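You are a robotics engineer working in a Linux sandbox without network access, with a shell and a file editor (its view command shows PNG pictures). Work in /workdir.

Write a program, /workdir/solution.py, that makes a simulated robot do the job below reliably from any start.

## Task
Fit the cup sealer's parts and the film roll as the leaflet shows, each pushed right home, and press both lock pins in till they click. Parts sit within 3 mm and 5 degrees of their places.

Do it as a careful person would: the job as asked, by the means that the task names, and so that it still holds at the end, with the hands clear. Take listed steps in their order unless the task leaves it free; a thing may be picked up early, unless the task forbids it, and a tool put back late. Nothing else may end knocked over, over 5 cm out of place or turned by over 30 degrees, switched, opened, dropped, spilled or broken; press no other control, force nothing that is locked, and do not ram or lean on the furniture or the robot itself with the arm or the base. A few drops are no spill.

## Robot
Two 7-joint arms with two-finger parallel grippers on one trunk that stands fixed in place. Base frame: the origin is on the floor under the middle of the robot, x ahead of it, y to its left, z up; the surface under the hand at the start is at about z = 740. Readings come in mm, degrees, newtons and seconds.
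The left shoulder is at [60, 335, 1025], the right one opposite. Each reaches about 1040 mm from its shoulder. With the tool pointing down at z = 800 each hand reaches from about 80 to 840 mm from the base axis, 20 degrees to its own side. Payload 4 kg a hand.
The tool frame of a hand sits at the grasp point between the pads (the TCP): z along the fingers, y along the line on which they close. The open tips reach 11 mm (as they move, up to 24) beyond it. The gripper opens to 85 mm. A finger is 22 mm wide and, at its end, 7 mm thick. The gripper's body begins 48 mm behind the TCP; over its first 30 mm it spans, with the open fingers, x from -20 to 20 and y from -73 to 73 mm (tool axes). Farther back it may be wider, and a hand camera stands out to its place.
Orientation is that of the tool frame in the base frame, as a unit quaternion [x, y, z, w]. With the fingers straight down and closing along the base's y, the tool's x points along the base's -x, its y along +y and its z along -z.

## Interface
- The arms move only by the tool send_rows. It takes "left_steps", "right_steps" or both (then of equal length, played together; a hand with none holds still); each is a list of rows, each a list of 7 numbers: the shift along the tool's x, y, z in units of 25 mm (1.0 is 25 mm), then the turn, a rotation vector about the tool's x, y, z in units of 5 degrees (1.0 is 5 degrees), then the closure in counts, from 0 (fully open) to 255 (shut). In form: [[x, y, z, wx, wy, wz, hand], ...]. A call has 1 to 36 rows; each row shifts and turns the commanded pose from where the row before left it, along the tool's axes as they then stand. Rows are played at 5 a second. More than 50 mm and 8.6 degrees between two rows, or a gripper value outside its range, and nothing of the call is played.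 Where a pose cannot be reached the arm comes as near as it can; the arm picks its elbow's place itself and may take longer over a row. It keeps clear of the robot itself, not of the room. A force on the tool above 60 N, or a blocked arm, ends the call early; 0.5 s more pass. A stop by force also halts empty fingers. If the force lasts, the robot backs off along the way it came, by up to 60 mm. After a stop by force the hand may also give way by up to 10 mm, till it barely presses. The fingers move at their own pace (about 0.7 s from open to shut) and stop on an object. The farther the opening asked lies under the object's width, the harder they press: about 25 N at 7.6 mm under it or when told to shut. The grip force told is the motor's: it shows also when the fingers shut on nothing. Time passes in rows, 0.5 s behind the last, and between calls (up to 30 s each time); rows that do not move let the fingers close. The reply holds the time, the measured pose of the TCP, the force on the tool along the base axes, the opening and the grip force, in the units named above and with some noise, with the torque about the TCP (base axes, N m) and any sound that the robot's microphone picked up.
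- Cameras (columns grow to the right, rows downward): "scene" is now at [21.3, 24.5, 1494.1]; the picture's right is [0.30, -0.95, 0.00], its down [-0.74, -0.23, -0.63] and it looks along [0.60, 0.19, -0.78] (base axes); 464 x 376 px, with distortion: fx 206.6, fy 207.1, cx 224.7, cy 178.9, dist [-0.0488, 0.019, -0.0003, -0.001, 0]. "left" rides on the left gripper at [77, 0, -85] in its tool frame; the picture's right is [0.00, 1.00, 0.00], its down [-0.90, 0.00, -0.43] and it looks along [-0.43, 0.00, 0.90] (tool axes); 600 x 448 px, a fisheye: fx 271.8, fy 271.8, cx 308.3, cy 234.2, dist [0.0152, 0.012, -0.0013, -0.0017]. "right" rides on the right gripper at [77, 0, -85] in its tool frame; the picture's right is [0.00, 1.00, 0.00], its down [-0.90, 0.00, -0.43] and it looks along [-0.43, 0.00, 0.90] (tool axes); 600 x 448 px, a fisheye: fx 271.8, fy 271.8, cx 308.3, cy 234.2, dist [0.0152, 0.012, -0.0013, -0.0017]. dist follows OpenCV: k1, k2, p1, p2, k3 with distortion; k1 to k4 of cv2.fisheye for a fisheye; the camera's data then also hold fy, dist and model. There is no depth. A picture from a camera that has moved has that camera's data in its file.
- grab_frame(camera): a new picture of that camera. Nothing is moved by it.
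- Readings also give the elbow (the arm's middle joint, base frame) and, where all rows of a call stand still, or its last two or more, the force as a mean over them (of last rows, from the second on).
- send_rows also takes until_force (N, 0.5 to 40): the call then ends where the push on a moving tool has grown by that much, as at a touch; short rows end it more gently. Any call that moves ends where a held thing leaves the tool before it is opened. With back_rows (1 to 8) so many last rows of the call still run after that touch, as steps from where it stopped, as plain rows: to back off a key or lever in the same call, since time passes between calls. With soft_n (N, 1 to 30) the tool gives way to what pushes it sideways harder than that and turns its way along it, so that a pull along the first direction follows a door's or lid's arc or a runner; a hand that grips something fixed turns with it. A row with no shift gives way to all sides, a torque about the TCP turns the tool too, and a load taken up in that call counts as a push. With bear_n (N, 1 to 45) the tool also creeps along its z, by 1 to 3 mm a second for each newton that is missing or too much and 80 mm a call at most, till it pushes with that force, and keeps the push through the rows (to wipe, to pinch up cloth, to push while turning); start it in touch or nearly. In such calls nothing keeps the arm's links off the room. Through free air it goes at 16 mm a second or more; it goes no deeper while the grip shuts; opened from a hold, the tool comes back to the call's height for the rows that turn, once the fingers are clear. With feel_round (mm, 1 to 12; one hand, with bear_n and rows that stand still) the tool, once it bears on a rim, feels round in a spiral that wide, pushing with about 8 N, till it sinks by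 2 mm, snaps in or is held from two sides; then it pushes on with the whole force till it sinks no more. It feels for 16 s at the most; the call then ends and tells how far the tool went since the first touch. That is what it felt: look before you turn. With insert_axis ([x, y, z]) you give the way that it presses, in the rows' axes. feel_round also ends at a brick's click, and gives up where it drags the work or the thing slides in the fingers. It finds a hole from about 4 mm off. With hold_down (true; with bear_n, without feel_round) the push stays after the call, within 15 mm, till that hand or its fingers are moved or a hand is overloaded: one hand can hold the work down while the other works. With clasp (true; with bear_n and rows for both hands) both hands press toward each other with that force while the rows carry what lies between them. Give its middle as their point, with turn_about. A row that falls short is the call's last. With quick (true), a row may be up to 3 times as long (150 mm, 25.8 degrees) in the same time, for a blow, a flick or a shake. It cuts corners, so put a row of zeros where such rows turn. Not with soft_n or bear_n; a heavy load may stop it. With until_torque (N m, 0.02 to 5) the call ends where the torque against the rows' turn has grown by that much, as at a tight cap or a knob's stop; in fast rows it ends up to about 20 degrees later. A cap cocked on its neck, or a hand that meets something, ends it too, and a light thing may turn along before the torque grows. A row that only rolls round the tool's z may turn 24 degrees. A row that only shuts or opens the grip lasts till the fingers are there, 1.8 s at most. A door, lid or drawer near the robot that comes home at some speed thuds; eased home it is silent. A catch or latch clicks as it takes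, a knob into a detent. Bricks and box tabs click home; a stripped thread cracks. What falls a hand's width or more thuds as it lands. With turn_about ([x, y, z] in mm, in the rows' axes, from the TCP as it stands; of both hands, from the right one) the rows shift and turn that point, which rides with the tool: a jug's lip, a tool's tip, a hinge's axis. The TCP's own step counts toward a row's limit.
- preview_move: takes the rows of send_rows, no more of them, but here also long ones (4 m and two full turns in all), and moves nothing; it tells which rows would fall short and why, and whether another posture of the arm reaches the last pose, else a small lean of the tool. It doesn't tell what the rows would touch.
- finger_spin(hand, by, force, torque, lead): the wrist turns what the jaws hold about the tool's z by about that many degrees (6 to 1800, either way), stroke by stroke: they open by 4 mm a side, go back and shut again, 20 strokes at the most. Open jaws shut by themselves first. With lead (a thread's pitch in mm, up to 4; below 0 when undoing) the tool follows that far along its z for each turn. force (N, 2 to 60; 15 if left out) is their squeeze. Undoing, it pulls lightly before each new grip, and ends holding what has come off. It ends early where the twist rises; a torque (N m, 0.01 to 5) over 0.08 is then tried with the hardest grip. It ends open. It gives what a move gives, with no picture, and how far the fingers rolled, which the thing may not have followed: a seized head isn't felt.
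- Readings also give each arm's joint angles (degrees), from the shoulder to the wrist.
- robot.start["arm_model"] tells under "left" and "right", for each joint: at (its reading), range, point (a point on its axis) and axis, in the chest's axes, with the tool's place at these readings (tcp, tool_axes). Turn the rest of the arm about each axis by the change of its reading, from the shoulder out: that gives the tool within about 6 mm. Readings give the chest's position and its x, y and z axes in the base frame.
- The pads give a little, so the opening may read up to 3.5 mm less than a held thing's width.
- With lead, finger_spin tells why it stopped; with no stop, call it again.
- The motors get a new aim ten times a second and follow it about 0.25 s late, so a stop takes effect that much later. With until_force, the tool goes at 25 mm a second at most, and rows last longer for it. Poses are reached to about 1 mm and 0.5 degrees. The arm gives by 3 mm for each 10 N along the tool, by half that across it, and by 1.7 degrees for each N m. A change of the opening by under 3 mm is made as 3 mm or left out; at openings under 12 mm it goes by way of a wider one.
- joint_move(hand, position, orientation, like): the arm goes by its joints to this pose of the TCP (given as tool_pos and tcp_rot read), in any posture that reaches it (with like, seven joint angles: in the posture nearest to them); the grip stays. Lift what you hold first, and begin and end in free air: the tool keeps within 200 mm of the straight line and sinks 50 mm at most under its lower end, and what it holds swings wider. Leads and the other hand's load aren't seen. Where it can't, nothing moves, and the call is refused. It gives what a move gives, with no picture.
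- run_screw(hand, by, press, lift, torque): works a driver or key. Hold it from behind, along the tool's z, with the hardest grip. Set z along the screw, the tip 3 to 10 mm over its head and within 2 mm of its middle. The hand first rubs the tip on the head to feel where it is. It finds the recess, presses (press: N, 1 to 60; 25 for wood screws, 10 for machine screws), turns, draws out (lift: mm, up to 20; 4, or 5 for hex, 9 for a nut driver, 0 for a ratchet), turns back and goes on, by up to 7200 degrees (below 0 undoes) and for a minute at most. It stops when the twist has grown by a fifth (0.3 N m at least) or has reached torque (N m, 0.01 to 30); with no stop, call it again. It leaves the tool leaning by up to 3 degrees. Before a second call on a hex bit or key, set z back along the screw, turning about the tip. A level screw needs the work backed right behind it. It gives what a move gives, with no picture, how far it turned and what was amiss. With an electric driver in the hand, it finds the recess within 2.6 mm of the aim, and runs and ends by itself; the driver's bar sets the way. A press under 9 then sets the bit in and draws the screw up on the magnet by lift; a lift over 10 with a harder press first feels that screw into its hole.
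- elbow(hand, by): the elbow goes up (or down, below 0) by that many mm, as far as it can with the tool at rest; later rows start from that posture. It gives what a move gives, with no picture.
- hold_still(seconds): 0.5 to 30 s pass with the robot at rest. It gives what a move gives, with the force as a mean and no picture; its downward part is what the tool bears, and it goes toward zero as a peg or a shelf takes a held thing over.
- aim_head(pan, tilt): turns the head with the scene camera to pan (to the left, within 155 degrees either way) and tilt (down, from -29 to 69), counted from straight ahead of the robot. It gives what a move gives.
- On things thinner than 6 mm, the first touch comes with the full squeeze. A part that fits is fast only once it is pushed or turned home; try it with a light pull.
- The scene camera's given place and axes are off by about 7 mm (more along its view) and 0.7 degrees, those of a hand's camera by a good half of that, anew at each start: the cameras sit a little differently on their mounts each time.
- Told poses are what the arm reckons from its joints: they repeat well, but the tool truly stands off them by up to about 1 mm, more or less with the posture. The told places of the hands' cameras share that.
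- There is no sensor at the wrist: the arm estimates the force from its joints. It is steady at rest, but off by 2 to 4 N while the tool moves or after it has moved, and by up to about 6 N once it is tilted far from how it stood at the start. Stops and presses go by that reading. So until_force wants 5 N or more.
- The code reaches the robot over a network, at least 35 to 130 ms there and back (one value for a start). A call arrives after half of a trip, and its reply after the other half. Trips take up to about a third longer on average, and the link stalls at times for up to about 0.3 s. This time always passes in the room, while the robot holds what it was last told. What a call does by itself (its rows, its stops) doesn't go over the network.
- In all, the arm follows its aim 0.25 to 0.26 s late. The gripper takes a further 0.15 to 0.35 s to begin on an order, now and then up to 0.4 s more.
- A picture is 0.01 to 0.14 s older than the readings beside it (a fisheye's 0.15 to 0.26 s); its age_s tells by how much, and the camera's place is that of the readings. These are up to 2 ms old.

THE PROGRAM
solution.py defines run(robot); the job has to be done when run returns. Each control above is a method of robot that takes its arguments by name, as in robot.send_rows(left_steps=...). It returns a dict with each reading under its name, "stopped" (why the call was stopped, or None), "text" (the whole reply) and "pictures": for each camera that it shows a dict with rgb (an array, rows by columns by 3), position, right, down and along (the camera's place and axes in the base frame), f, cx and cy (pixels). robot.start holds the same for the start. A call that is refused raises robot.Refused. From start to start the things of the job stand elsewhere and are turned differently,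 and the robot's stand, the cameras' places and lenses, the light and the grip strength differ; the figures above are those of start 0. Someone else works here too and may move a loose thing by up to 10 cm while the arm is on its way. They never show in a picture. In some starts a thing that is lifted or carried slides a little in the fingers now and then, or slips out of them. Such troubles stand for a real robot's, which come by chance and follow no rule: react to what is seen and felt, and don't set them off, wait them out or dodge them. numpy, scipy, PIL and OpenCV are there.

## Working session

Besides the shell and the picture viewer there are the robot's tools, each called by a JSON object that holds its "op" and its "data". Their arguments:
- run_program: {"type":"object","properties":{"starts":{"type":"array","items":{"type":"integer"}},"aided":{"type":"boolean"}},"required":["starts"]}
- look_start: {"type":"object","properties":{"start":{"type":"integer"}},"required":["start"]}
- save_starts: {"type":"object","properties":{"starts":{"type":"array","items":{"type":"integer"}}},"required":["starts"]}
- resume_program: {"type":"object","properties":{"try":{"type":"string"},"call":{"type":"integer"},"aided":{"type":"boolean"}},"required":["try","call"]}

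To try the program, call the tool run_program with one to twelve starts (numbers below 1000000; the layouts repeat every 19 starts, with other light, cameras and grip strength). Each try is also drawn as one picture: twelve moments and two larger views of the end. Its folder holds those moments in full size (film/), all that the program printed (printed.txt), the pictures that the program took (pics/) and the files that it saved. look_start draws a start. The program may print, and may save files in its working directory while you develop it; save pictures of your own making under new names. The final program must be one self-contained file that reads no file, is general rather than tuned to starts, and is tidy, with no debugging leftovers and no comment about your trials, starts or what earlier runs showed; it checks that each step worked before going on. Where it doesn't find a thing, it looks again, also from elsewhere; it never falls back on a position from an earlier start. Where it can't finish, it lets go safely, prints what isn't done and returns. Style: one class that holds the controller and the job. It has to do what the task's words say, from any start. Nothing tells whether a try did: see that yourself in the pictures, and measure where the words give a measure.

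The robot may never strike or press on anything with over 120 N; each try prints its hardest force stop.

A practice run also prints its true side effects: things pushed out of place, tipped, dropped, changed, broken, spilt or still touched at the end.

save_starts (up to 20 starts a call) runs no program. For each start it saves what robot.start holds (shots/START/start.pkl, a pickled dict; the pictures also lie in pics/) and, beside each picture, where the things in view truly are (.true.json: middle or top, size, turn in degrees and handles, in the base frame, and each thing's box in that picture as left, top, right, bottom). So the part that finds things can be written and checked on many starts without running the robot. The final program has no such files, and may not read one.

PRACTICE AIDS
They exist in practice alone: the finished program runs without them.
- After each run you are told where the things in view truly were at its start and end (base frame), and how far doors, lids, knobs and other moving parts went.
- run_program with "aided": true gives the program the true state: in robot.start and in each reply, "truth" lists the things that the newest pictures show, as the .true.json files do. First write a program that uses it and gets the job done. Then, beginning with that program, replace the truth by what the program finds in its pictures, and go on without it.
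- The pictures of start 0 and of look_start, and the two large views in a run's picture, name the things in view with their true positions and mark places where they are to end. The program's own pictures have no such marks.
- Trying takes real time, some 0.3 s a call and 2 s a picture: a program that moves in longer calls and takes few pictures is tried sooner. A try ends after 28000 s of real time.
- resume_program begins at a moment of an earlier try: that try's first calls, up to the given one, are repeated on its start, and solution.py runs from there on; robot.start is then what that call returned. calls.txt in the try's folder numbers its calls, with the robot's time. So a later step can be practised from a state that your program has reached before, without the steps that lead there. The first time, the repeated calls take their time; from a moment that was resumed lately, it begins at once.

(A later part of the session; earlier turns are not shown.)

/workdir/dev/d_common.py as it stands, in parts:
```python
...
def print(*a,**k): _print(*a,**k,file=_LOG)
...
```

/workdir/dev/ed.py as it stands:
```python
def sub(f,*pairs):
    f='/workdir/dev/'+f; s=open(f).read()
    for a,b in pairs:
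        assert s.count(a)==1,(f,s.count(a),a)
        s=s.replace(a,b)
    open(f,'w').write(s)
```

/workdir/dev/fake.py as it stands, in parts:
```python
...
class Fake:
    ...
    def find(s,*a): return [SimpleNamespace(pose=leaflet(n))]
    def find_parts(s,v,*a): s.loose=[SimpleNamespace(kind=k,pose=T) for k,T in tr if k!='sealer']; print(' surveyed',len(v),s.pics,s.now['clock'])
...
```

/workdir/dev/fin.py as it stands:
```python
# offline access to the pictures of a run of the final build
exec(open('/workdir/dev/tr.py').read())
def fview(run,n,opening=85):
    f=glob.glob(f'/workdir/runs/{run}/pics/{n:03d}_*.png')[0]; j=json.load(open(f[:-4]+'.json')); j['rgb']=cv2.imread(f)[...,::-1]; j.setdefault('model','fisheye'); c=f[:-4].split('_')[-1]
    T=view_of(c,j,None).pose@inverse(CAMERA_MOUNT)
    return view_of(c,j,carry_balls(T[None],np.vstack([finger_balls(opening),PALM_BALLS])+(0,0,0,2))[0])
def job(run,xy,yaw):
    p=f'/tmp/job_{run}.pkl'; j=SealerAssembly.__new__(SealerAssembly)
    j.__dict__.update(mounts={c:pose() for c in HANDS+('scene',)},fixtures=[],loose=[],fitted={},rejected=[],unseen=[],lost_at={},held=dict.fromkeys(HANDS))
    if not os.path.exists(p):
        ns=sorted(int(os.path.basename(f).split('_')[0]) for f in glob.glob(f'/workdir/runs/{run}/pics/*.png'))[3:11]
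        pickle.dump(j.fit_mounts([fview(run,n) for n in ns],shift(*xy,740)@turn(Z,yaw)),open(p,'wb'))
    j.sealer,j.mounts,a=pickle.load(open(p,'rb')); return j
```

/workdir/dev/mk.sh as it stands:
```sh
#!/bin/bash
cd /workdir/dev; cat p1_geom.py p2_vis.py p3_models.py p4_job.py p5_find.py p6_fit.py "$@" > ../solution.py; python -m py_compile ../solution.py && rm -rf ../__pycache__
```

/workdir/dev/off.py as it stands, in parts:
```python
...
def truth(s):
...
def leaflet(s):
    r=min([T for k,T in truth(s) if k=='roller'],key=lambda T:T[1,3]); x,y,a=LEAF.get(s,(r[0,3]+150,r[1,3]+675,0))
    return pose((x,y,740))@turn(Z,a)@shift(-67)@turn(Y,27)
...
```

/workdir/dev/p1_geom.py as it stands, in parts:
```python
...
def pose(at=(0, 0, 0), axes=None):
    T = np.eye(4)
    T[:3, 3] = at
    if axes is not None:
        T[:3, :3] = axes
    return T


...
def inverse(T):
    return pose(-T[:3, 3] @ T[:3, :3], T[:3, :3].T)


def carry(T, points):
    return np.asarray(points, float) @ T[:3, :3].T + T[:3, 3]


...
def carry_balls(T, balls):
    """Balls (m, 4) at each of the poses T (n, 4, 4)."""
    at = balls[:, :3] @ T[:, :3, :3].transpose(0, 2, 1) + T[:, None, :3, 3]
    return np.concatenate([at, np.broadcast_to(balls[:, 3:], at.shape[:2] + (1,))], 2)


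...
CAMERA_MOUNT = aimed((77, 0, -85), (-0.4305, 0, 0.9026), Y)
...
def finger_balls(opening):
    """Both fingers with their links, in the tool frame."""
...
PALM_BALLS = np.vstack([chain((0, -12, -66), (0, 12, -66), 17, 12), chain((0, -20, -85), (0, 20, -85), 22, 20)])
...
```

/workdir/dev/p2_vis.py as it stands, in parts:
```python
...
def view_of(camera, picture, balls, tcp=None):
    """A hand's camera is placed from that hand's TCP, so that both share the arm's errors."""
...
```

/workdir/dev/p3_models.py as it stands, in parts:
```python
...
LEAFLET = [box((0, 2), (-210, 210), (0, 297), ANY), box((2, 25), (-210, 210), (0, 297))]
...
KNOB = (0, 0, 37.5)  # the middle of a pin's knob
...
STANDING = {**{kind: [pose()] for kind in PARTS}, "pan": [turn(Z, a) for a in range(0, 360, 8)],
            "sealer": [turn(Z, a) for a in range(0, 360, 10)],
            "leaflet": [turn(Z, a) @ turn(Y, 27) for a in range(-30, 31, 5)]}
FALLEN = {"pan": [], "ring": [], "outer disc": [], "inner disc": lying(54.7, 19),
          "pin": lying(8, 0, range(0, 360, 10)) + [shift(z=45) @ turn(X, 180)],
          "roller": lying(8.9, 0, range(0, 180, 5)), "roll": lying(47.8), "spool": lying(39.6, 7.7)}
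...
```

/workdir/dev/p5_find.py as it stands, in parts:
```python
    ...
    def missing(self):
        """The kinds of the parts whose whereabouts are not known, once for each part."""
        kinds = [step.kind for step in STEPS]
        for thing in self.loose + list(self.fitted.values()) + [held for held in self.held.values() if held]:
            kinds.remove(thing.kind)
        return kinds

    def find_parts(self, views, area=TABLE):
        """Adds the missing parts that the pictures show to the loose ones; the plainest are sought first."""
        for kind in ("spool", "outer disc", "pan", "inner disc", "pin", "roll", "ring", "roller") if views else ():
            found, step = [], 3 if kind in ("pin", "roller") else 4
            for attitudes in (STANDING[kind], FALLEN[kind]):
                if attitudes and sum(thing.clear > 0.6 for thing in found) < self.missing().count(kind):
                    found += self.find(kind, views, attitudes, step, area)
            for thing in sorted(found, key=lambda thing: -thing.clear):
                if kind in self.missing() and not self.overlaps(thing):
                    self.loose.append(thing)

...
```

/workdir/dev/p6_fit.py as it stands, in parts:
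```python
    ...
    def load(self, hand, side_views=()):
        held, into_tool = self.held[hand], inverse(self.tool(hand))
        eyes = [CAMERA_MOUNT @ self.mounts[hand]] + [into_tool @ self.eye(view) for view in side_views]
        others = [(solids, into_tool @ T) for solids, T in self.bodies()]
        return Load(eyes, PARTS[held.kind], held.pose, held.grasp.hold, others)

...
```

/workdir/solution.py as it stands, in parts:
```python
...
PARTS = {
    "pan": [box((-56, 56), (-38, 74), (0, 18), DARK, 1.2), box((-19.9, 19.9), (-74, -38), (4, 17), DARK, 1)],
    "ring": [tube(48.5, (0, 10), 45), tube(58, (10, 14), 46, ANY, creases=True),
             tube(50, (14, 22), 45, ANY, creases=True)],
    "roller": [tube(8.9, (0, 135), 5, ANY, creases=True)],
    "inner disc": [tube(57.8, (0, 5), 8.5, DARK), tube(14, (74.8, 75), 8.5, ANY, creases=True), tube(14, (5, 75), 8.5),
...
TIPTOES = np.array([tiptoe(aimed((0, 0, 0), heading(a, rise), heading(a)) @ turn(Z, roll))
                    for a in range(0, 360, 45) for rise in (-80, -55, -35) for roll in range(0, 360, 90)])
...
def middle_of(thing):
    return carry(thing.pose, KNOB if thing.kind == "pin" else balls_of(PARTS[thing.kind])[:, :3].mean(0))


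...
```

```bash
cd /workdir/dev; export OMP_NUM_THREADS=1 OPENBLAS_NUM_THREADS=1; cat > /tmp/a3.py <<'E'
exec(open('/workdir/dev/fin.py').read())
from off import truth,leaflet
from multiprocessing import Pool
def one(s):
    run=f'021_start{s}'; tr=truth(s%19); S=[T for k,T in tr if k=='sealer'][0]; j=job(run,S[:2,3],np.degrees(np.arctan2(S[1,0],S[0,0])))
    j.fixtures=[(LEAFLET,leaflet(s%19))]; j.loose=[SimpleNamespace(kind=k,pose=T) for k,T in tr if k not in('sealer','pin')]
    fs=sorted(glob.glob(f'/workdir/runs/{run}/pics/*.png'),key=lambda f:int(os.path.basename(f).split('_')[0])); views=[]
    for f in [f for f in fs if 'scene' not in f][:4]:
        jj=json.load(open(f[:-4]+'.json')); jj['rgb']=cv2.imread(f)[...,::-1]; jj.setdefault('model','fisheye'); c=f[:-4].split('_')[-1]
        T=view_of(c,jj,None).pose@inverse(CAMERA_MOUNT); views.append(view_of(c,jj,carry_balls(T[None],np.vstack([finger_balls(85),PALM_BALLS])+(0,0,0,2))[0]))
    n=len(j.loose); t=time.time(); j.find_parts(views)
    pins=[T for k,T in tr if k=='pin']
    return f'{s} {time.time()-t:.0f}s '+' | '.join(f'{x.kind} z{x.pose[2,2]:.0f} {x.clear:.2f} err {min(np.linalg.norm(carry(x.pose,KNOB)-carry(T,KNOB)) for T in pins):.0f}' for x in j.loose[n:])+f' truth z {[round(T[2,2]) for T in pins]}'
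with Pool(2) as p:
    for x in p.imap(one,range(209,221)): print(x,flush=True)
E
timeout 300 python /tmp/a3.py
```

```text
209 19s pin z1 0.60 err 4 | pin z-0 0.49 err 44 truth z [1, 1]
210 26s pin z0 0.68 err 2 | pin z1 0.56 err 3 truth z [1, 0]
211 11s pin z1 0.58 err 4 | pin z1 0.53 err 3 truth z [1, 1]
212 9s pin z1 0.54 err 4 | pin z1 0.52 err 3 truth z [1, 1]
213 3s pin z1 0.83 err 3 | pin z1 0.66 err 4 truth z [1, 1]
214 15s pin z1 0.64 err 3 | pin z1 0.50 err 4 truth z [1, 1]
215 2s pin z1 0.68 err 3 | pin z1 0.68 err 3 truth z [1, 1]
216 13s pin z1 0.56 err 3 | pin z1 0.45 err 3 truth z [1, 1]
217 14s pin z1 0.61 err 3 | pin z1 0.50 err 3 truth z [1, 1]
218 14s pin z1 0.55 err 4 | pin z1 0.52 err 4 truth z [1, 1]
219 19s pin z1 0.64 err 3 | pin z1 0.53 err 2 truth z [1, 1]
220 14s pin z1 0.55 err 3 | pin z1 0.52 err 3 truth z [1, 1]
```

```bash
cd /workdir/dev; export OMP_NUM_THREADS=1 OPENBLAS_NUM_THREADS=1; python - <<'E'
s=open('/tmp/a3.py').read().split('    n=len(j.loose)')[0]+'''    pins=[T for k,T in tr if k=='pin']
    return str(s)+''.join('\\n  '+' | '.join(f'z{x.pose[2,2]:.0f} {x.clear:.2f} err {min(np.linalg.norm(carry(x.pose,KNOB)-carry(T,KNOB)) for T in pins):.0f}' for x in j.find('pin',views,att,3)) for att in (STANDING['pin'],FALLEN['pin']))
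with Pool(2) as p:
    for x in p.imap(one,(209,210,216,219)): print(x,flush=True)
'''
open('/tmp/a4.py','w').write(s)
E
python /tmp/a4.py
```

```text
209
  z1 0.60 err 4 | z1 0.48 err 9
  z-0 0.49 err 44 | z0 0.42 err 35
210
  z1 0.56 err 3
  z0 0.68 err 2 | z-0 0.54 err 3 | z0 0.50 err 4 | z0 0.45 err 3 | z-0 0.37 err 642
216
  z1 0.56 err 3 | z1 0.45 err 3
  z0 0.33 err 343
219
  z1 0.64 err 3 | z1 0.53 err 2 | z1 0.33 err 667
  
```

```bash
cd /workdir/dev; cat > /tmp/e.py <<'E'
from ed import sub
sub('p5_find.py',
('''            for thing in sorted(found, key=lambda thing: -thing.clear):
                if kind in self.missing()''','''            favour = 0.1 * (kind not in self.lost_at)  # for standing ones, unless one has been lost
            for thing in sorted(found, key=lambda thing: -thing.clear - favour * (thing.pose[2, 2] > 0.9)):
                if kind in self.missing()'''))
E
PYTHONPATH=.:$PYTHONPATH python /tmp/e.py; ./mk.sh; grep -n '.\{121,\}' ../solution.py; python -m pyflakes ../solution.py 2>&1 | head; python - <<'E'
import re,ast
s=open('/workdir/solution.py').read(); t=ast.parse(s)
names=[n.name for n in ast.walk(t) if isinstance(n,ast.FunctionDef)]+[x.id for n in t.body if isinstance(n,ast.Assign) for tg in n.targets for x in ast.walk(tg) if isinstance(x,ast.Name)]
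print([n for n in names if len(re.findall(r'\b'+n+r'\b',s))<2])
exec(s); print(TIPTOES.shape, middle_of(SimpleNamespace(kind='roller',pose=pose())),[ (k,middle_of(SimpleNamespace(kind=k,pose=pose())).round()) for k in PARTS])
E
cp ../solution.py bak/solution_022.py; tar czf bak/r022.tgz p?_*.py
```

```text
python3.13: No module named pyflakes
['__init__']
(96, 4, 4) [ 0.   0.  67.5] [('pan', array([ 0., -7., 10.])), ('ring', array([ 0., -0., 12.])), ('roller', array([ 0.,  0., 68.])), ('inner disc', array([ 0.,  0., 36.])), ('roll', array([ 0.,  0., 73.])), ('outer disc', array([-0., -0., 23.])), ('spool', array([-0., -0., 53.])), ('pin', array([ 0.,  0., 38.]))]
```

{"op": "run_program", "data": {"starts": [221,222,223,224,225,237]}}

```text
start 221: the program ran to its end; ended at 1068 s after 701 calls; force stops 0; side effects: none; picture: runs/022_start221/film.png
truly, at the start (base frame, mm): cup sealer middle [468.0, 69.0, 938.0], turned -90.0 degrees; drip pan middle [358.0, -187.0, 755.0], turned -90.0 degrees; cup ring middle [394.0, -325.0, 758.0], turned -7.0 degrees; guide roller middle [526.0, -164.0, 813.0], turned -90.0 degrees; guide roller middle [526.0, -229.0, 813.0], turned -90.0 degrees; inner reel disc middle [485.0, 429.0, 783.0], turned -92.0 degrees; sealing film roll middle [396.0, 312.0, 811.0], turned -92.0 degrees; outer reel disc middle [335.0, 444.0, 767.0], turned -91.0 degrees; take-up spool middle [531.0, -319.0, 822.0], turned -90.0 degrees; lock pin middle [319.0, 349.0, 768.0], turned 113.0 degrees; lock pin middle [293.0, 129.0, 762.0], turned 112.0 degrees
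truly, at the end (base frame, mm): cup sealer middle [468.0, 69.0, 938.0], turned -90.0 degrees; drip pan middle [379.0, 69.0, 765.0], turned -90.0 degrees; cup ring middle [396.0, 69.0, 879.0], turned 18.0 degrees; guide roller middle [526.0, -13.0, 895.0], turned 90.0 degrees; guide roller middle [525.0, 151.0, 895.0], turned 90.0 degrees; inner reel disc middle [549.0, 187.0, 979.0], turned 90.0 degrees; sealing film roll middle [516.0, 187.0, 979.0], turned 90.0 degrees; outer reel disc middle [456.0, 187.0, 979.0], turned -90.0 degrees; take-up spool middle [511.0, -49.0, 979.0], turned 90.0 degrees; lock pin middle [428.0, 187.0, 989.0], turned -83.0 degrees; lock pin middle [428.0, -49.0, 989.0], turned 96.0 degrees
All parts are fitted.

start 222: the program ran to its end; ended at 1167 s after 776 calls; force stops 0; side effects: none; picture: runs/022_start222/film.png
truly, at the start (base frame, mm): cup sealer middle [501.0, 54.0, 938.0], turned -93.0 degrees; drip pan middle [348.0, -193.0, 755.0], turned -90.0 degrees; cup ring middle [411.0, -313.0, 757.0], turned -90.0 degrees; guide roller middle [516.0, -170.0, 813.0], turned -90.0 degrees; guide roller middle [516.0, -235.0, 813.0], turned -90.0 degrees; inner reel disc middle [501.0, 430.0, 783.0], turned -90.0 degrees; sealing film roll middle [416.0, 310.0, 811.0], turned -90.0 degrees; outer reel disc middle [350.0, 449.0, 767.0], turned 92.0 degrees; take-up spool middle [521.0, -325.0, 822.0], turned -90.0 degrees; lock pin middle [300.0, 348.0, 768.0], turned 12.0 degrees; lock pin middle [310.0, 68.0, 762.0], turned -30.0 degrees
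truly, at the end (base frame, mm): cup sealer middle [501.0, 54.0, 938.0], turned -93.0 degrees; drip pan middle [412.0, 59.0, 765.0], turned -94.0 degrees; cup ring middle [429.0, 58.0, 879.0], turned -49.0 degrees; guide roller middle [553.0, -31.0, 895.0], turned 87.0 degrees; guide roller middle [563.0, 132.0, 895.0], turned 87.0 degrees; inner reel disc middle [589.0, 167.0, 979.0], turned 87.0 degrees; sealing film roll middle [557.0, 169.0, 978.0], turned 87.0 degrees; outer reel disc middle [496.0, 173.0, 979.0], turned 87.0 degrees; take-up spool middle [536.0, -66.0, 979.0], turned 87.0 degrees; lock pin middle [468.0, 174.0, 989.0], turned -107.0 degrees; lock pin middle [454.0, -61.0, 989.0], turned -36.0 degrees
inner reel disc: the inner disc does not go in as it should
inner reel disc: the inner disc does not go in as it should
All parts are fitted.

start 223: the program ran to its end; ended at 1204 s after 744 calls; force stops 0; side effects: none; picture: runs/022_start223/film.png
truly, at the start (base frame, mm): cup sealer middle [484.0, 100.0, 938.0], turned -88.0 degrees; drip pan middle [348.0, -143.0, 755.0], turned -90.0 degrees; cup ring middle [350.0, -276.0, 757.0], turned 87.0 degrees; guide roller middle [516.0, -120.0, 813.0], turned -90.0 degrees; guide roller middle [516.0, -185.0, 813.0], turned -90.0 degrees; inner reel disc middle [501.0, 480.0, 783.0], turned -90.0 degrees; sealing film roll middle [416.0, 360.0, 811.0], turned -90.0 degrees; outer reel disc middle [341.0, 514.0, 767.0], turned 48.0 degrees; take-up spool middle [643.0, -237.0, 816.0], turned -52.0 degrees; lock pin middle [245.0, 400.0, 762.0], turned -30.0 degrees; lock pin middle [281.0, 229.0, 762.0], turned -81.0 degrees; right sealer tray middle [416.0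, -205.0, 758.0], turned -90.0 degrees; left sealer tray middle [416.0, 425.0, 751.0], turned -90.0 degrees
truly, at the end (base frame, mm): cup sealer middle [482.0, 96.0, 938.0], turned -87.0 degrees; drip pan middle [392.0, 91.0, 765.0], turned -87.0 degrees; cup ring middle [410.0, 91.0, 879.0], turned 131.0 degrees; guide roller middle [544.0, 18.0, 895.0], turned 93.0 degrees; guide roller middle [505.0, 180.0, 895.0], turned -87.0 degrees; inner reel disc middle [556.0, 219.0, 979.0], turned 93.0 degrees; sealing film roll middle [524.0, 217.0, 978.0], turned 94.0 degrees; outer reel disc middle [463.0, 213.0, 979.0], turned 93.0 degrees; take-up spool middle [531.0, -19.0, 979.0], turned 94.0 degrees; lock pin middle [449.0, -24.0, 989.0], turned -145.0 degrees; lock pin middle [435.0, 212.0, 989.0], turned -119.0 degrees
right guide roller: the sealer may have been shifted
All parts are fitted.

start 224: the program ran to its end; ended at 1107 s after 736 calls; force stops 0; side effects: none; picture: runs/022_start224/film.png
truly, at the start (base frame, mm): cup sealer middle [520.0, 6.0, 938.0], turned -86.0 degrees; drip pan middle [398.0, -243.0, 755.0], turned -90.0 degrees; cup ring middle [461.0, -363.0, 757.0], turned -90.0 degrees; guide roller middle [566.0, -220.0, 813.0], turned -90.0 degrees; guide roller middle [566.0, -285.0, 813.0], turned -90.0 degrees; inner reel disc middle [551.0, 380.0, 783.0], turned -90.0 degrees; sealing film roll middle [466.0, 260.0, 811.0], turned -90.0 degrees; outer reel disc middle [381.0, 380.0, 767.0], turned -90.0 degrees; take-up spool middle [716.0, -374.0, 816.0], turned 5.0 degrees; lock pin middle [285.0, 308.0, 762.0], turned -145.0 degrees; lock pin middle [326.0, 232.0, 768.0], turned 119.0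 degrees; right sealer tray middle [466.0, -305.0, 758.0], turned -90.0 degrees; left sealer tray middle [466.0, 325.0, 751.0], turned -90.0 degrees
truly, at the end (base frame, mm): cup sealer middle [520.0, 6.0, 938.0], turned -86.0 degrees; drip pan middle [431.0, -1.0, 765.0], turned -86.0 degrees; cup ring middle [447.0, 1.0, 879.0], turned -56.0 degrees; guide roller middle [571.0, 92.0, 895.0], turned 94.0 degrees; guide roller middle [583.0, -71.0, 895.0], turned 94.0 degrees; inner reel disc middle [592.0, 130.0, 979.0], turned -86.0 degrees; sealing film roll middle [560.0, 128.0, 978.0], turned -85.0 degrees; outer reel disc middle [499.0, 123.0, 979.0], turned 94.0 degrees; take-up spool middle [571.0, -108.0, 979.0], turned -86.0 degrees; lock pin middle [489.0, -114.0, 989.0], turned 105.0 degrees; lock pin middle [471.0, 121.0, 989.0], turned -1.0 degrees
film roll: it is not right home
All parts are fitted.

start 225: the program ran to its end; ended at 1531 s after 981 calls; force stops 0; side effects: none; picture: runs/022_start225/film.png
truly, at the start (base frame, mm): cup sealer middle [562.0, 61.0, 938.0], turned -92.0 degrees; drip pan middle [448.0, -193.0, 755.0], turned -90.0 degrees; cup ring middle [511.0, -313.0, 757.0], turned -90.0 degrees; guide roller middle [616.0, -170.0, 813.0], turned -90.0 degrees; guide roller middle [616.0, -235.0, 813.0], turned -90.0 degrees; inner reel disc middle [601.0, 430.0, 783.0], turned -90.0 degrees; sealing film roll middle [516.0, 310.0, 811.0], turned -90.0 degrees; outer reel disc middle [401.0, 466.0, 767.0], turned 51.0 degrees; take-up spool middle [800.0, -150.0, 816.0], turned -123.0 degrees; lock pin middle [345.0, 240.0, 762.0], turned -59.0 degrees; lock pin middle [366.0, 69.0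, 762.0], turned -157.0 degrees; right sealer tray middle [516.0, -255.0, 758.0], turned -90.0 degrees; left sealer tray middle [516.0, 375.0, 751.0], turned -90.0 degrees
truly, at the end (base frame, mm): cup sealer middle [562.0, 61.0, 938.0], turned -92.0 degrees; drip pan middle [473.0, 64.0, 765.0], turned -92.0 degrees; cup ring middle [490.0, 64.0, 879.0], turned -59.0 degrees; guide roller middle [617.0, -22.0, 895.0], turned 88.0 degrees; guide roller middle [622.0, 141.0, 895.0], turned 88.0 degrees; inner reel disc middle [647.0, 177.0, 979.0], turned 88.0 degrees; sealing film roll middle [614.0, 178.0, 978.0], turned 88.0 degrees; outer reel disc middle [554.0, 179.0, 979.0], turned 88.0 degrees; take-up spool middle [601.0, -58.0, 979.0], turned 88.0 degrees; lock pin middle [526.0, 180.0, 989.0], turned 77.0 degrees; lock pin middle [519.0, -56.0, 989.0], turned -150.0 degrees
cup ring: the ring slipped out of the right hand
right guide roller: the roller slipped out of the right hand
right guide roller: the roller is no longer where it was seen
right guide roller: the roller is no longer where it was seen
inner reel disc: the inner disc slipped out of the left hand
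left lock pin: the pin slipped out of the right hand
right lock pin: the pin is no longer where it was seen
right lock pin: the pin slipped out of the left hand
All parts are fitted.

start 237: the program ran to its end; ended at 1225 s after 754 calls; force stops 0; side effects: none; picture: runs/022_start237/film.png
truly, at the start (base frame, mm): cup sealer middle [547.0, 100.0, 938.0], turned -10.0 degrees; drip pan middle [348.0, -143.0, 755.0], turned -90.0 degrees; cup ring middle [411.0, -263.0, 757.0], turned -90.0 degrees; guide roller middle [516.0, -120.0, 813.0], turned -90.0 degrees; guide roller middle [516.0, -185.0, 813.0], turned -90.0 degrees; inner reel disc middle [496.0, 480.0, 783.0], turned -94.0 degrees; sealing film roll middle [403.0, 366.0, 811.0], turned -94.0 degrees; outer reel disc middle [327.0, 492.0, 767.0], turned -94.0 degrees; take-up spool middle [521.0, -275.0, 822.0], turned -90.0 degrees; lock pin middle [278.0, 406.0, 768.0], turned 31.0 degrees; lock pin middle [307.0, 142.0, 762.0], turned -172.0 degrees; right sealer tray middle [416.0, -205.0, 758.0], turned -90.0 degrees
truly, at the end (base frame, mm): cup sealer middle [546.0, 101.0, 938.0], turned -10.0 degrees; drip pan middle [532.0, 13.0, 769.0], turned -10.0 degrees; cup ring middle [534.0, 29.0, 879.0], turned 3.0 degrees; guide roller middle [637.0, 143.0, 895.0], turned 170.0 degrees; inner reel disc middle [444.0, 201.0, 979.0], turned 170.0 degrees; sealing film roll middle [439.0, 169.0, 978.0], turned 170.0 degrees; outer reel disc middle [428.0, 109.0, 979.0], turned -10.0 degrees; take-up spool middle [670.0, 122.0, 979.0], turned -10.0 degrees; lock pin middle [423.0, 82.0, 989.0], turned -88.0 degrees; lock pin middle [656.0, 41.0, 989.0],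 turned 40.0 degrees
drip pan: the sealer may have been shifted
All parts are fitted.
```

```bash
cd /workdir/runs; sed -n 60,175p 022_start237/calls.txt | cut -c1-170; ls 022_start237/pics | grep png | sort -n | head -40 | tr '\n' ' '
```

```text
60 154.2 s hold_still
61 154.3 s grab_frame
62 157.2 s joint_move
63 159.9 s joint_move
64 191.7 s send_rows
65 194.5 s joint_move
66 197.1 s joint_move
67 199.8 s joint_move
68 200.9 s hold_still
69 200.9 s grab_frame
70 203.9 s send_rows
71 204.7 s send_rows
72 205.5 s send_rows
73 206.3 s send_rows
74 207.4 s hold_still
75 207.5 s grab_frame
76 209.7 s send_rows
77 210.5 s send_rows
78 211.2 s send_rows
79 212.0 s send_rows
80 213.1 s hold_still
81 213.2 s grab_frame
82 215.2 s send_rows
83 216.2 s send_rows
84 217.0 s send_rows
85 217.8 s send_rows
86 219.4 s send_rows
87 220.4 s hold_still
88 220.7 s grab_frame
89 222.4 s send_rows
90 223.8 s send_rows
91 224.9 s hold_still
92 225.0 s grab_frame
93 228.8 s joint_move
94 231.2 s joint_move
95 234.3 s joint_move
96 237.3 s joint_move
97 240.7 s joint_move
98 242.6 s joint_move
99 244.6 s joint_move
100 245.7 s hold_still
101 245.7 s grab_frame
102 247.3 s send_rows
103 248.8 s joint_move
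104 250.1 s hold_still
105 250.2 s grab_frame
106 251.1 s send_rows
107 253.3 s joint_move
108 255.8 s joint_move
109 258.3 s joint_move
110 260.9 s joint_move
111 263.5 s joint_move
112 266.0 s joint_move
113 268.5 s joint_move
114 271.2 s joint_move
115 273.4 s joint_move
116 275.4 s joint_move
117 276.5 s hold_still
118 276.6 s grab_frame
119 279.3 s joint_move
120 282.5 s joint_move
121 285.2 s joint_move
122 287.7 s joint_move
123 290.3 s joint_move
124 292.9 s joint_move
125 293.9 s hold_still
126 294.0 s grab_frame
127 296.8 s joint_move
128 299.9 s joint_move
129 302.5 s joint_move
130 305.1 s joint_move
131 307.7 s joint_move
132 308.8 s hold_still
133 308.8 s grab_frame
134 310.9 s joint_move
135 313.0 s joint_move
136 315.5 s joint_move
137 318.1 s joint_move
138 320.7 s joint_move
139 321.8 s hold_still
140 321.9 s grab_frame
141 324.0 s joint_move
142 326.0 s joint_move
143 355.5 s joint_move
144 358.8 s joint_move
145 361.1 s joint_move
146 363.4 s joint_move
147 365.4 s joint_move
148 367.4 s joint_move
149 370.0 s joint_move
150 371.5 s joint_move
151 372.6 s hold_still
152 372.7 s grab_frame
153 379.4 s send_rows
154 380.2 s send_rows
155 380.9 s send_rows
156 381.7 s send_rows
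157 382.8 s hold_still
158 382.9 s grab_frame
159 383.9 s send_rows
160 384.7 s send_rows
161 385.4 s send_rows
162 386.2 s send_rows
163 388.3 s send_rows
164 390.8 s send_rows
165 392.4 s send_rows
166 393.1 s send_rows
167 393.9 s send_rows
168 396.5 s send_rows
169 398.2 s send_rows
170 399.0 s send_rows
171 400.2 s send_rows
172 401.6 s send_rows
173 404.5 s send_rows
174 408.2 s send_rows
175 411.1 s joint_move
000_left.png 000_right.png 000_scene.png 007_left.png 015_right.png 023_left.png 031_right.png 041_left.png 049_left.png 055_left.png 064_right.png 069_right.png 079_right.png 088_right.png 095_right.png 101_right.png 109_right.png 113_right.png 124_right.png 128_right.png 143_left.png 152_right.png 160_left.png 168_right.png 181_right.png 188_right.png 212_right.png 219_right.png 225_right.png 232_right.png 236_right.png 242_right.png 248_right.png 254_right.png 268_right.png 274_right.png 281_right.png 288_right.png 292_right.png 299_right.png 
```

View /workdir/runs/022_start237/film.png

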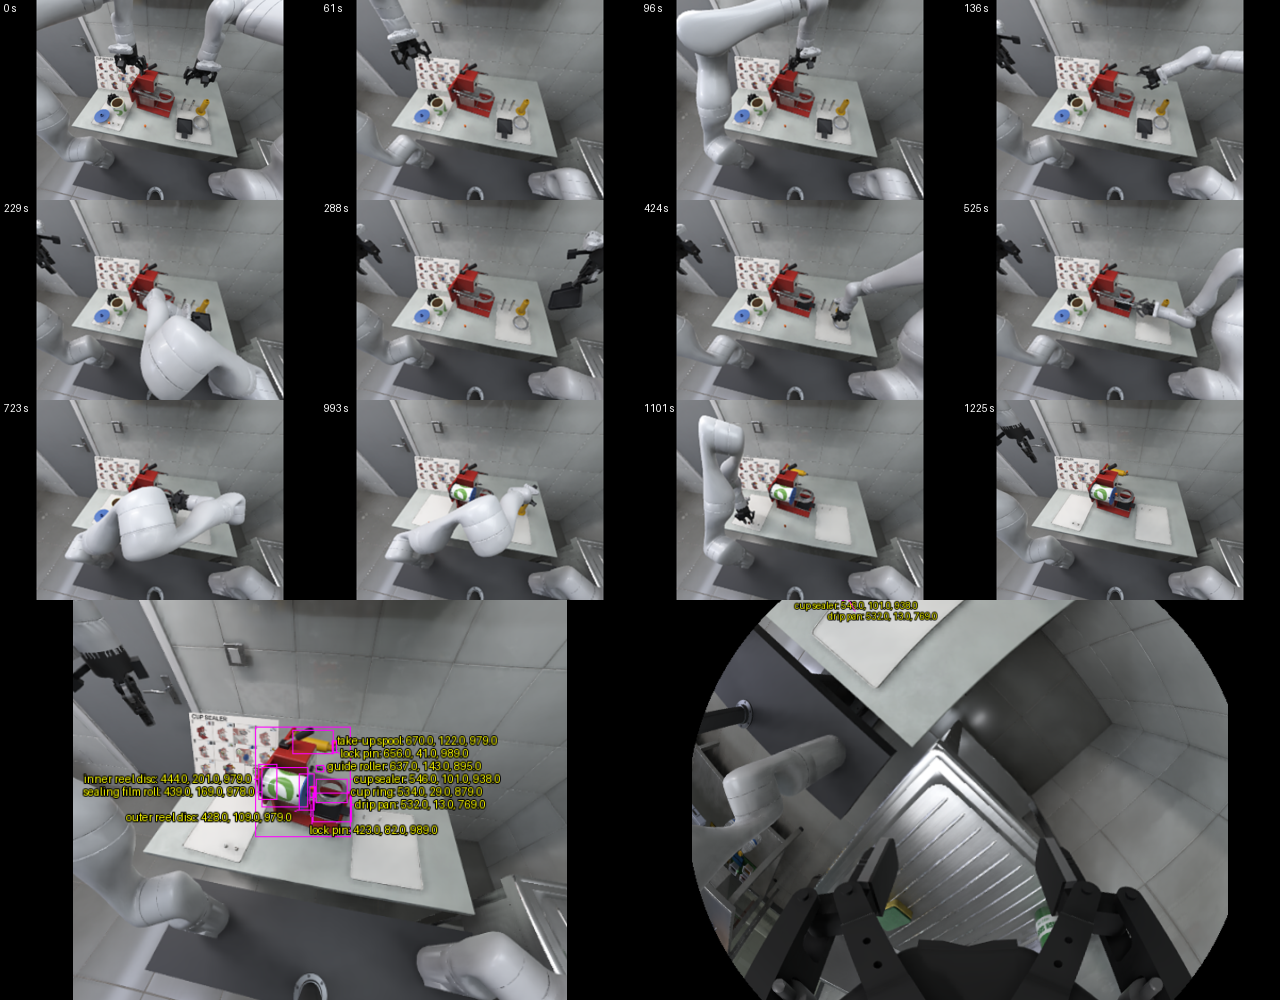

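```bash
cd /workdir/runs; python - <<'E'
import cv2,numpy as np
ims=[cv2.imread(f'022_start237/pics/{n}.png') for n in ('109_right','128_right','181_right','188_right','242_right','299_right')]
cv2.imwrite('/tmp/m.png',np.vstack([np.hstack(ims[:3]),np.hstack(ims[3:])]))
E
ls 022_start237/film; grep -l "PLAN drip pan.* w 3 " 0[12]*/log.txt
```

```text
00_0s.png
01_61s.png
02_96s.png
03_136s.png
04_229s.png
05_288s.png
06_424s.png
07_525s.png
08_723s.png
09_993s.png
10_1101s.png
11_1225s.png
010_start9/log.txt
011_start9/log.txt
016_start47/log.txt
017_start66/log.txt
019_start105/log.txt
019_start123/log.txt
```

View /tmp/m.png

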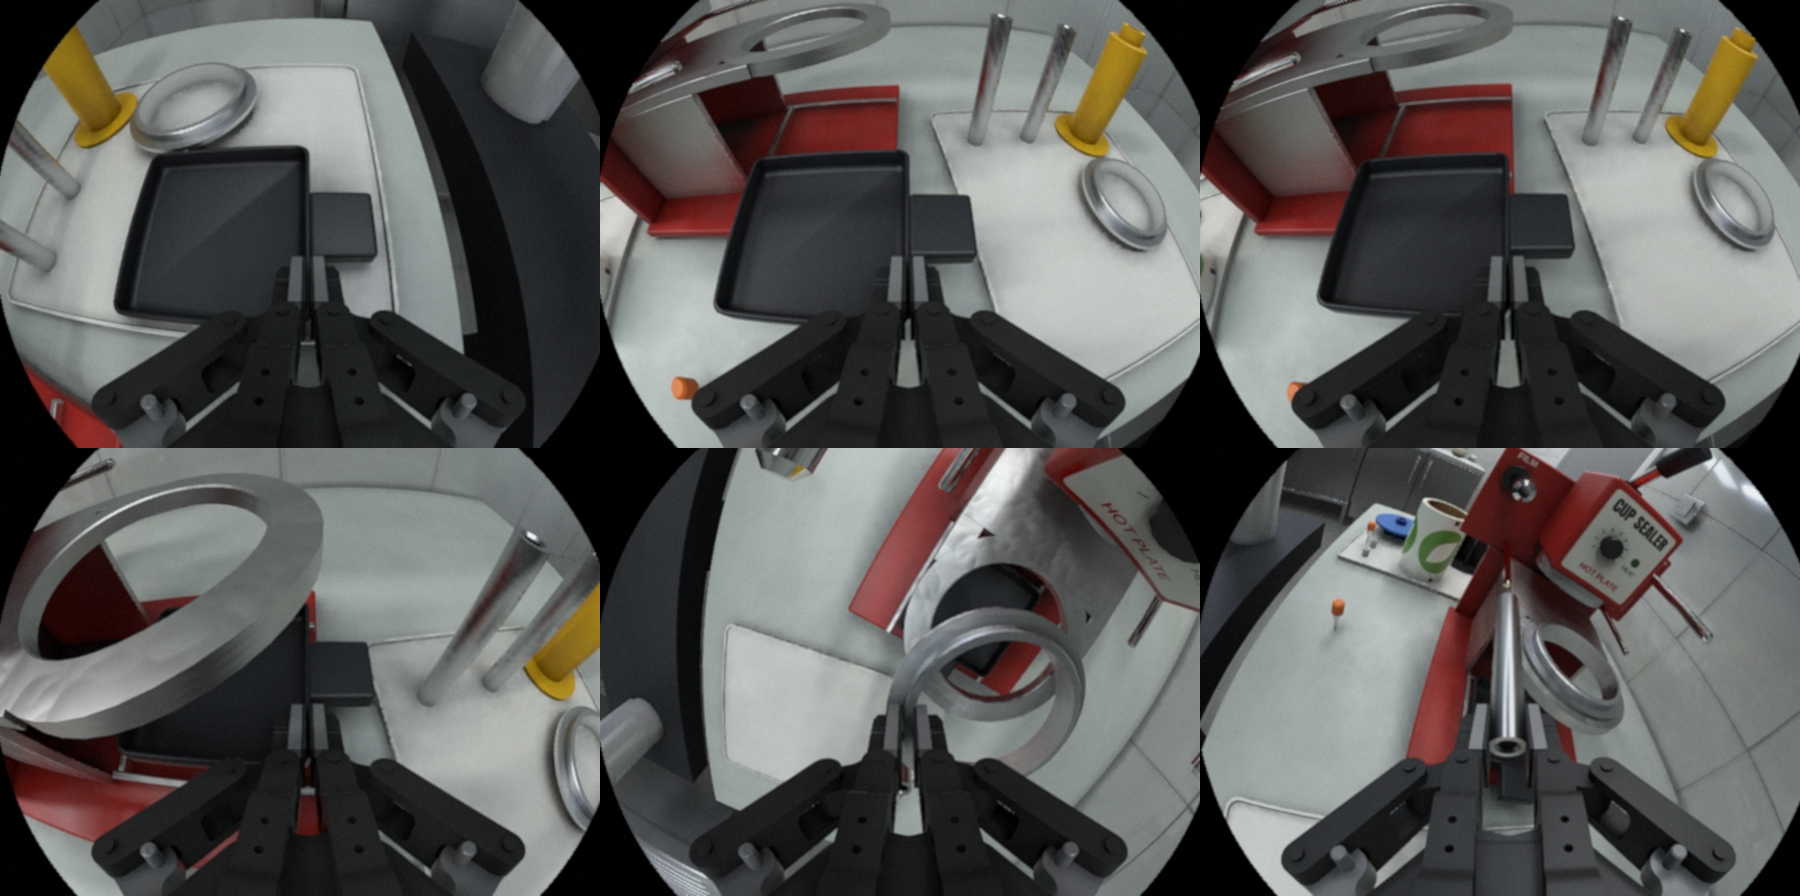

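```bash
cd /workdir/runs; for r in 016_start47 017_start66 019_start105 019_start123; do echo == $r; sed -n '/PLAN drip pan/,/DONE drip pan/p' $r/log.txt | cut -c1-190 | tail -22; done; python - <<'E'
import re
L=open('/workdir/runs/021_start218/calls.txt').read().split('\n')
print('\n'.join(L[96:135]))
E
```

```text
== 016_start47
   REFUSED joint_move it found no way there; nothing moved
[93 219s]   held [ 0.4 -1.1 -2.6 -0.5]0.90 [ 0.3  0.3 -1.8 -0.2]0.80 true-est [ 1.2 -0.5 -1.1] 2
[97 223s]   held 0.85 true-est [ 1.  -0.3 -0.8] 2
[97 223s]   sealer [-0.1  1.1  0.2 -0. ] 0.56/280
[105 235s]   held [0.7 2.1 2.6 0.2]0.90 [ 0.6 -0.6 -0.6 -0.7]0.75 true-est [ 1.2 -0.5 -1.6] -2
[110 242s]   held 0.77 true-est [ 0.9 -0.3 -1.3] 3
[110 242s]   sealer [ 0.1 -0.1  0.1 -0. ] 0.57/279
[116 252s]   held 0.82 true-est [ 1.  -0.  -1.2] 2
[116 252s]   sealer [0.2 0.  0.5 0.1] 0.44/502
drip pan: the sealer may have been shifted
[154 335s]   SEALER AGAIN [546.15  99.6   -9.71] 0.65 0.66 0.20 0.23
[163 375s]   held 0.76 true-est [ 1.1 -0.2 -0.9] 2
[163 375s]   sealer [-0.3  0.9 -0.1 -0.1] 0.58/298
[172 388s]   held [-0.2  1.6  2.2  0. ]0.78 0.52 true-est [ 0.8  0.1 -2. ] 3
[172 388s]   sealer [0.4 0.1 0.2 0.1] 0.41/551
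[176 393s]   enter rim 8.0 left 15.4
[177 395s]     send r 14.4mm {'until_f': 6} F [-2.7 -2.8 -2.2] at [ -47.4 -133.2   45.3] o 2.8  
[178 397s]     send r 5.1mm {'until_f': 5} F [-3.5 -3.  -1.3] at [ -47.4 -133.1   45. ] o 2.8 STOP row 5 (right hand): the force on the tool changed  
[180 399s]     send r 2.5mm {'until_f': 8.0} F [-2.3 -2.5 -2.6] at [ -47.4 -130.4   45.7] o 2.8  
[181 401s]     send r 19.7mm {'until_f': 8.0} F [-0.4 -3.9 -2.1] at [ -46.7 -125.8   45.2] o 2.8 STOP row 10 (right hand): the force on the tool changed 
[181 401s]   slid drip pan short 0 left 1.1 felt True
[184 407s] DONE drip pan
== 017_start66
[61 144s] PLAN drip pan right cost 137 tilt 50 w 3 cam up n=24 19.7s
[67 186s]   track pan [-0.4  0.4  0.1] at [ 348.5 -143.3  746.2] 0.53 0.75 0.75 [85] err [-0.5  0.3 -0.2] -0
[73 192s]   track pan [-0.   0.2  0.1] at [ 348.5 -143.   746.3] 0.46 0.80 0.76 [ 85 123] err [-0.5  0.  -0.3] -0
[79 197s]   track pan [-0.1  0.1 -0.2] at [ 348.4 -143.   746.1] 0.47 0.83 0.76 [ 85 123 154] err [-0.4 -0.  -0.1] -0
[84 202s]   grip right 2.9 32.2
[90 208s]   held 0.95 true-est [-0.3  0.8  0.3] -0
[90 208s]   route right 6 [40.   31.68] 3.3s
[100 230s]   held 0.94 true-est [-0.4  0.8  0.9] -0
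[100 230s]   sealer [ 0.1  0.8  0.3 -0. ] 0.57/249
[106 240s]   held 0.88 true-est [-0.5 -0.   0.9] 0
[106 240s]   sealer [-0.6 -0.   0.8 -0. ] 0.50/442
[110 243s]   enter rim 8.0 left 15.6
[111 246s]     send r 14.6mm {'until_f': 6} F [ 0.   1.7 -1. ] at [ -45.9 -148.8   47. ] o 2.9  
[112 247s]     send r 5.3mm {'until_f': 5} F [-0.4  1.1  0.4] at [ -45.7 -148.4   45.7] o 2.9 STOP row 5 (right hand): the force on the tool changed  
[114 250s]     send r 18.1mm {'until_f': 8.0} F [-0.6 -2.6 -1.5] at [ -46.4 -131.3   46.1] o 2.9  
[115 253s]     send r 20.8mm {'until_f': 8.0} F [-1.  -1.  -2.1] at [ -45.9 -125.8   45.9] o 3.2 STOP row 12 (right hand): the force on the tool changed 
[115 253s]   slid drip pan short 0 left 1.3 felt True
[118 258s] DONE drip pan
== 019_start105
[220 436s] found pan [ 345 -193  746] 0.84 missing [] 6s leaflet [array([616.89, 450.62,  -4.53])]
[220 436s] PLAN drip pan right cost 135 tilt 35 w 3 cam up n=8 6.8s
[228 464s]   track pan [-0.3  1.7  0.2] at [ 345.2 -190.8  745.8] 0.40 0.83 0.83 [136] err [-0.2 -2.2  0.2] -0
[234 470s]   track pan [-0.   0.1 -0.2] at [ 345.2 -190.7  745.6] 0.37 0.77 0.83 [122 124] err [-0.2 -2.4  0.4] -0
[240 475s]   track pan [-0.   0.1  0.1] at [ 345.1 -190.6  745.6] 0.28 0.78 0.80 [122 124 121] err [-0.1 -2.4  0.4] -0
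[245 480s]   grip right 2.9 35.9
[251 486s]   held 0.71 true-est [ 1.6 -0.7 -1.6] -1
[257 497s]   held 0.73 true-est [ 0.2 -1.3 -1. ] 1
[257 497s]   sealer [ 0.6 -0.  -0.5  0. ] 0.69/127
[263 506s]   held 0.68 true-est [ 1.2 -1.5 -0.9] 1
[263 506s]   sealer [-0.1  0.3 -0.6  0. ] 0.76/226
[267 510s]   enter rim 8.0 left 16.0
[268 513s]     send r 15.0mm {'until_f': 6} F [ 1.5 -0.1 -1.2] at [  43.7 -174.8   46.6] o 2.9  
[269 514s]     send r 4.9mm {'until_f': 5} F [ 0.7 -0.3 -0.4] at [  43.8 -174.7   46.3] o 3.3 STOP row 5 (right hand): the force on the tool changed  
[270 515s]   slid drip pan short 50 left 49.8 felt False
[273 520s]   PUSH drip pan
[274 521s]   grip right 0.0 33.8
[279 529s]   sealer [ 0.  0.  0. -0.] 0.33/2
[287 541s]     send r 20.6mm {'until_f': 8.0} F [-0.7 -1.2 -0.3] at [  -0.2 -180.9   47.3] o 0.0 STOP row 12 (right hand): the force on the tool changed 
[287 541s]   slid drip pan short 0 left 0.3 felt True
[288 543s]   pushed True
[288 543s] DONE drip pan
== 019_start123
[56 124s] PLAN drip pan right cost 130 tilt 50 w 3 cam up n=24 12.1s
[61 162s]   track pan [-0.5  0.2  1.2] at [ 348.2 -142.7  746.2] 0.66 0.77 0.77 [82] err [-0.2 -0.3 -0.2] -0
[67 168s]   track pan [-0.2 -0.  -0.2] at [ 348.1 -142.7  746. ] 0.62 0.77 0.76 [ 82 115] err [-0.  -0.3 -0. ] -0
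[73 174s]   track pan [ 0.  -0.1 -0.1] at [ 348.1 -142.9  745.9] 0.57 0.77 0.78 [ 82 115 144] err [-0.1 -0.1  0.1] -0
[78 180s]   grip right 2.9 17.1
[84 185s]   held 0.95 true-est [-0.5  0.1 -0.3] -0
   REFUSED joint_move it found no way there; nothing moved
[96 207s]   held 0.93 true-est [-0.4  0.2 -0.9] -0
[96 207s]   sealer [0.1 0.5 0.3 0. ] 0.58/271
[102 217s]   held 0.72 true-est [-0.2 -0.4  0.2] -0
[102 217s]   sealer [-0.5 -0.9  0.5 -0. ] 0.48/543
[106 221s]   enter rim 8.0 left 16.2
[107 224s]     send r 15.2mm {'until_f': 6} F [-1.4  0.8  1.3] at [ -45.2 -149.    47.6] o 3.2  
[108 226s]     send r 5.4mm {'until_f': 5} F [0.1 0.3 2.2] at [ -45.2 -149.2   45.7] o 2.9 STOP row 6 (right hand): the force on the tool changed  
[111 231s]     send r 19.6mm {'until_f': 8.0} F [-0.1 -2.6  0.8] at [ -45.6 -125.1   45.9] o 2.9 STOP row 11 (right hand): the force on the tool changed 
[111 231s]   slid drip pan short 0 left 0.6 felt True
[114 237s] DONE drip pan
97 219.3 s joint_move
98 221.8 s joint_move
99 224.2 s joint_move
100 226.6 s joint_move
101 229.1 s joint_move
102 231.8 s joint_move
103 234.0 s joint_move
104 236.1 s joint_move
105 237.2 s hold_still
106 237.2 s grab_frame
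107 240.0 s joint_move
108 243.1 s joint_move
109 245.9 s joint_move
110 248.4 s joint_move
111 251.0 s joint_move
112 253.6 s joint_move
113 254.7 s hold_still
114 254.8 s grab_frame
115 257.6 s joint_move
116 260.1 s joint_move
117 262.7 s joint_move
118 265.3 s joint_move
119 267.9 s joint_move
120 269.0 s hold_still
121 269.1 s grab_frame
122 271.2 s joint_move
123 273.2 s joint_move
124 275.7 s joint_move
125 278.3 s joint_move
126 281.0 s joint_move
127 282.1 s hold_still
128 282.2 s grab_frame
129 284.3 s joint_move
130 286.3 s joint_move
131 315.4 s joint_move
132 317.9 s joint_move
133 320.3 s joint_move
134 322.6 s joint_move
135 325.8 s joint_move
```

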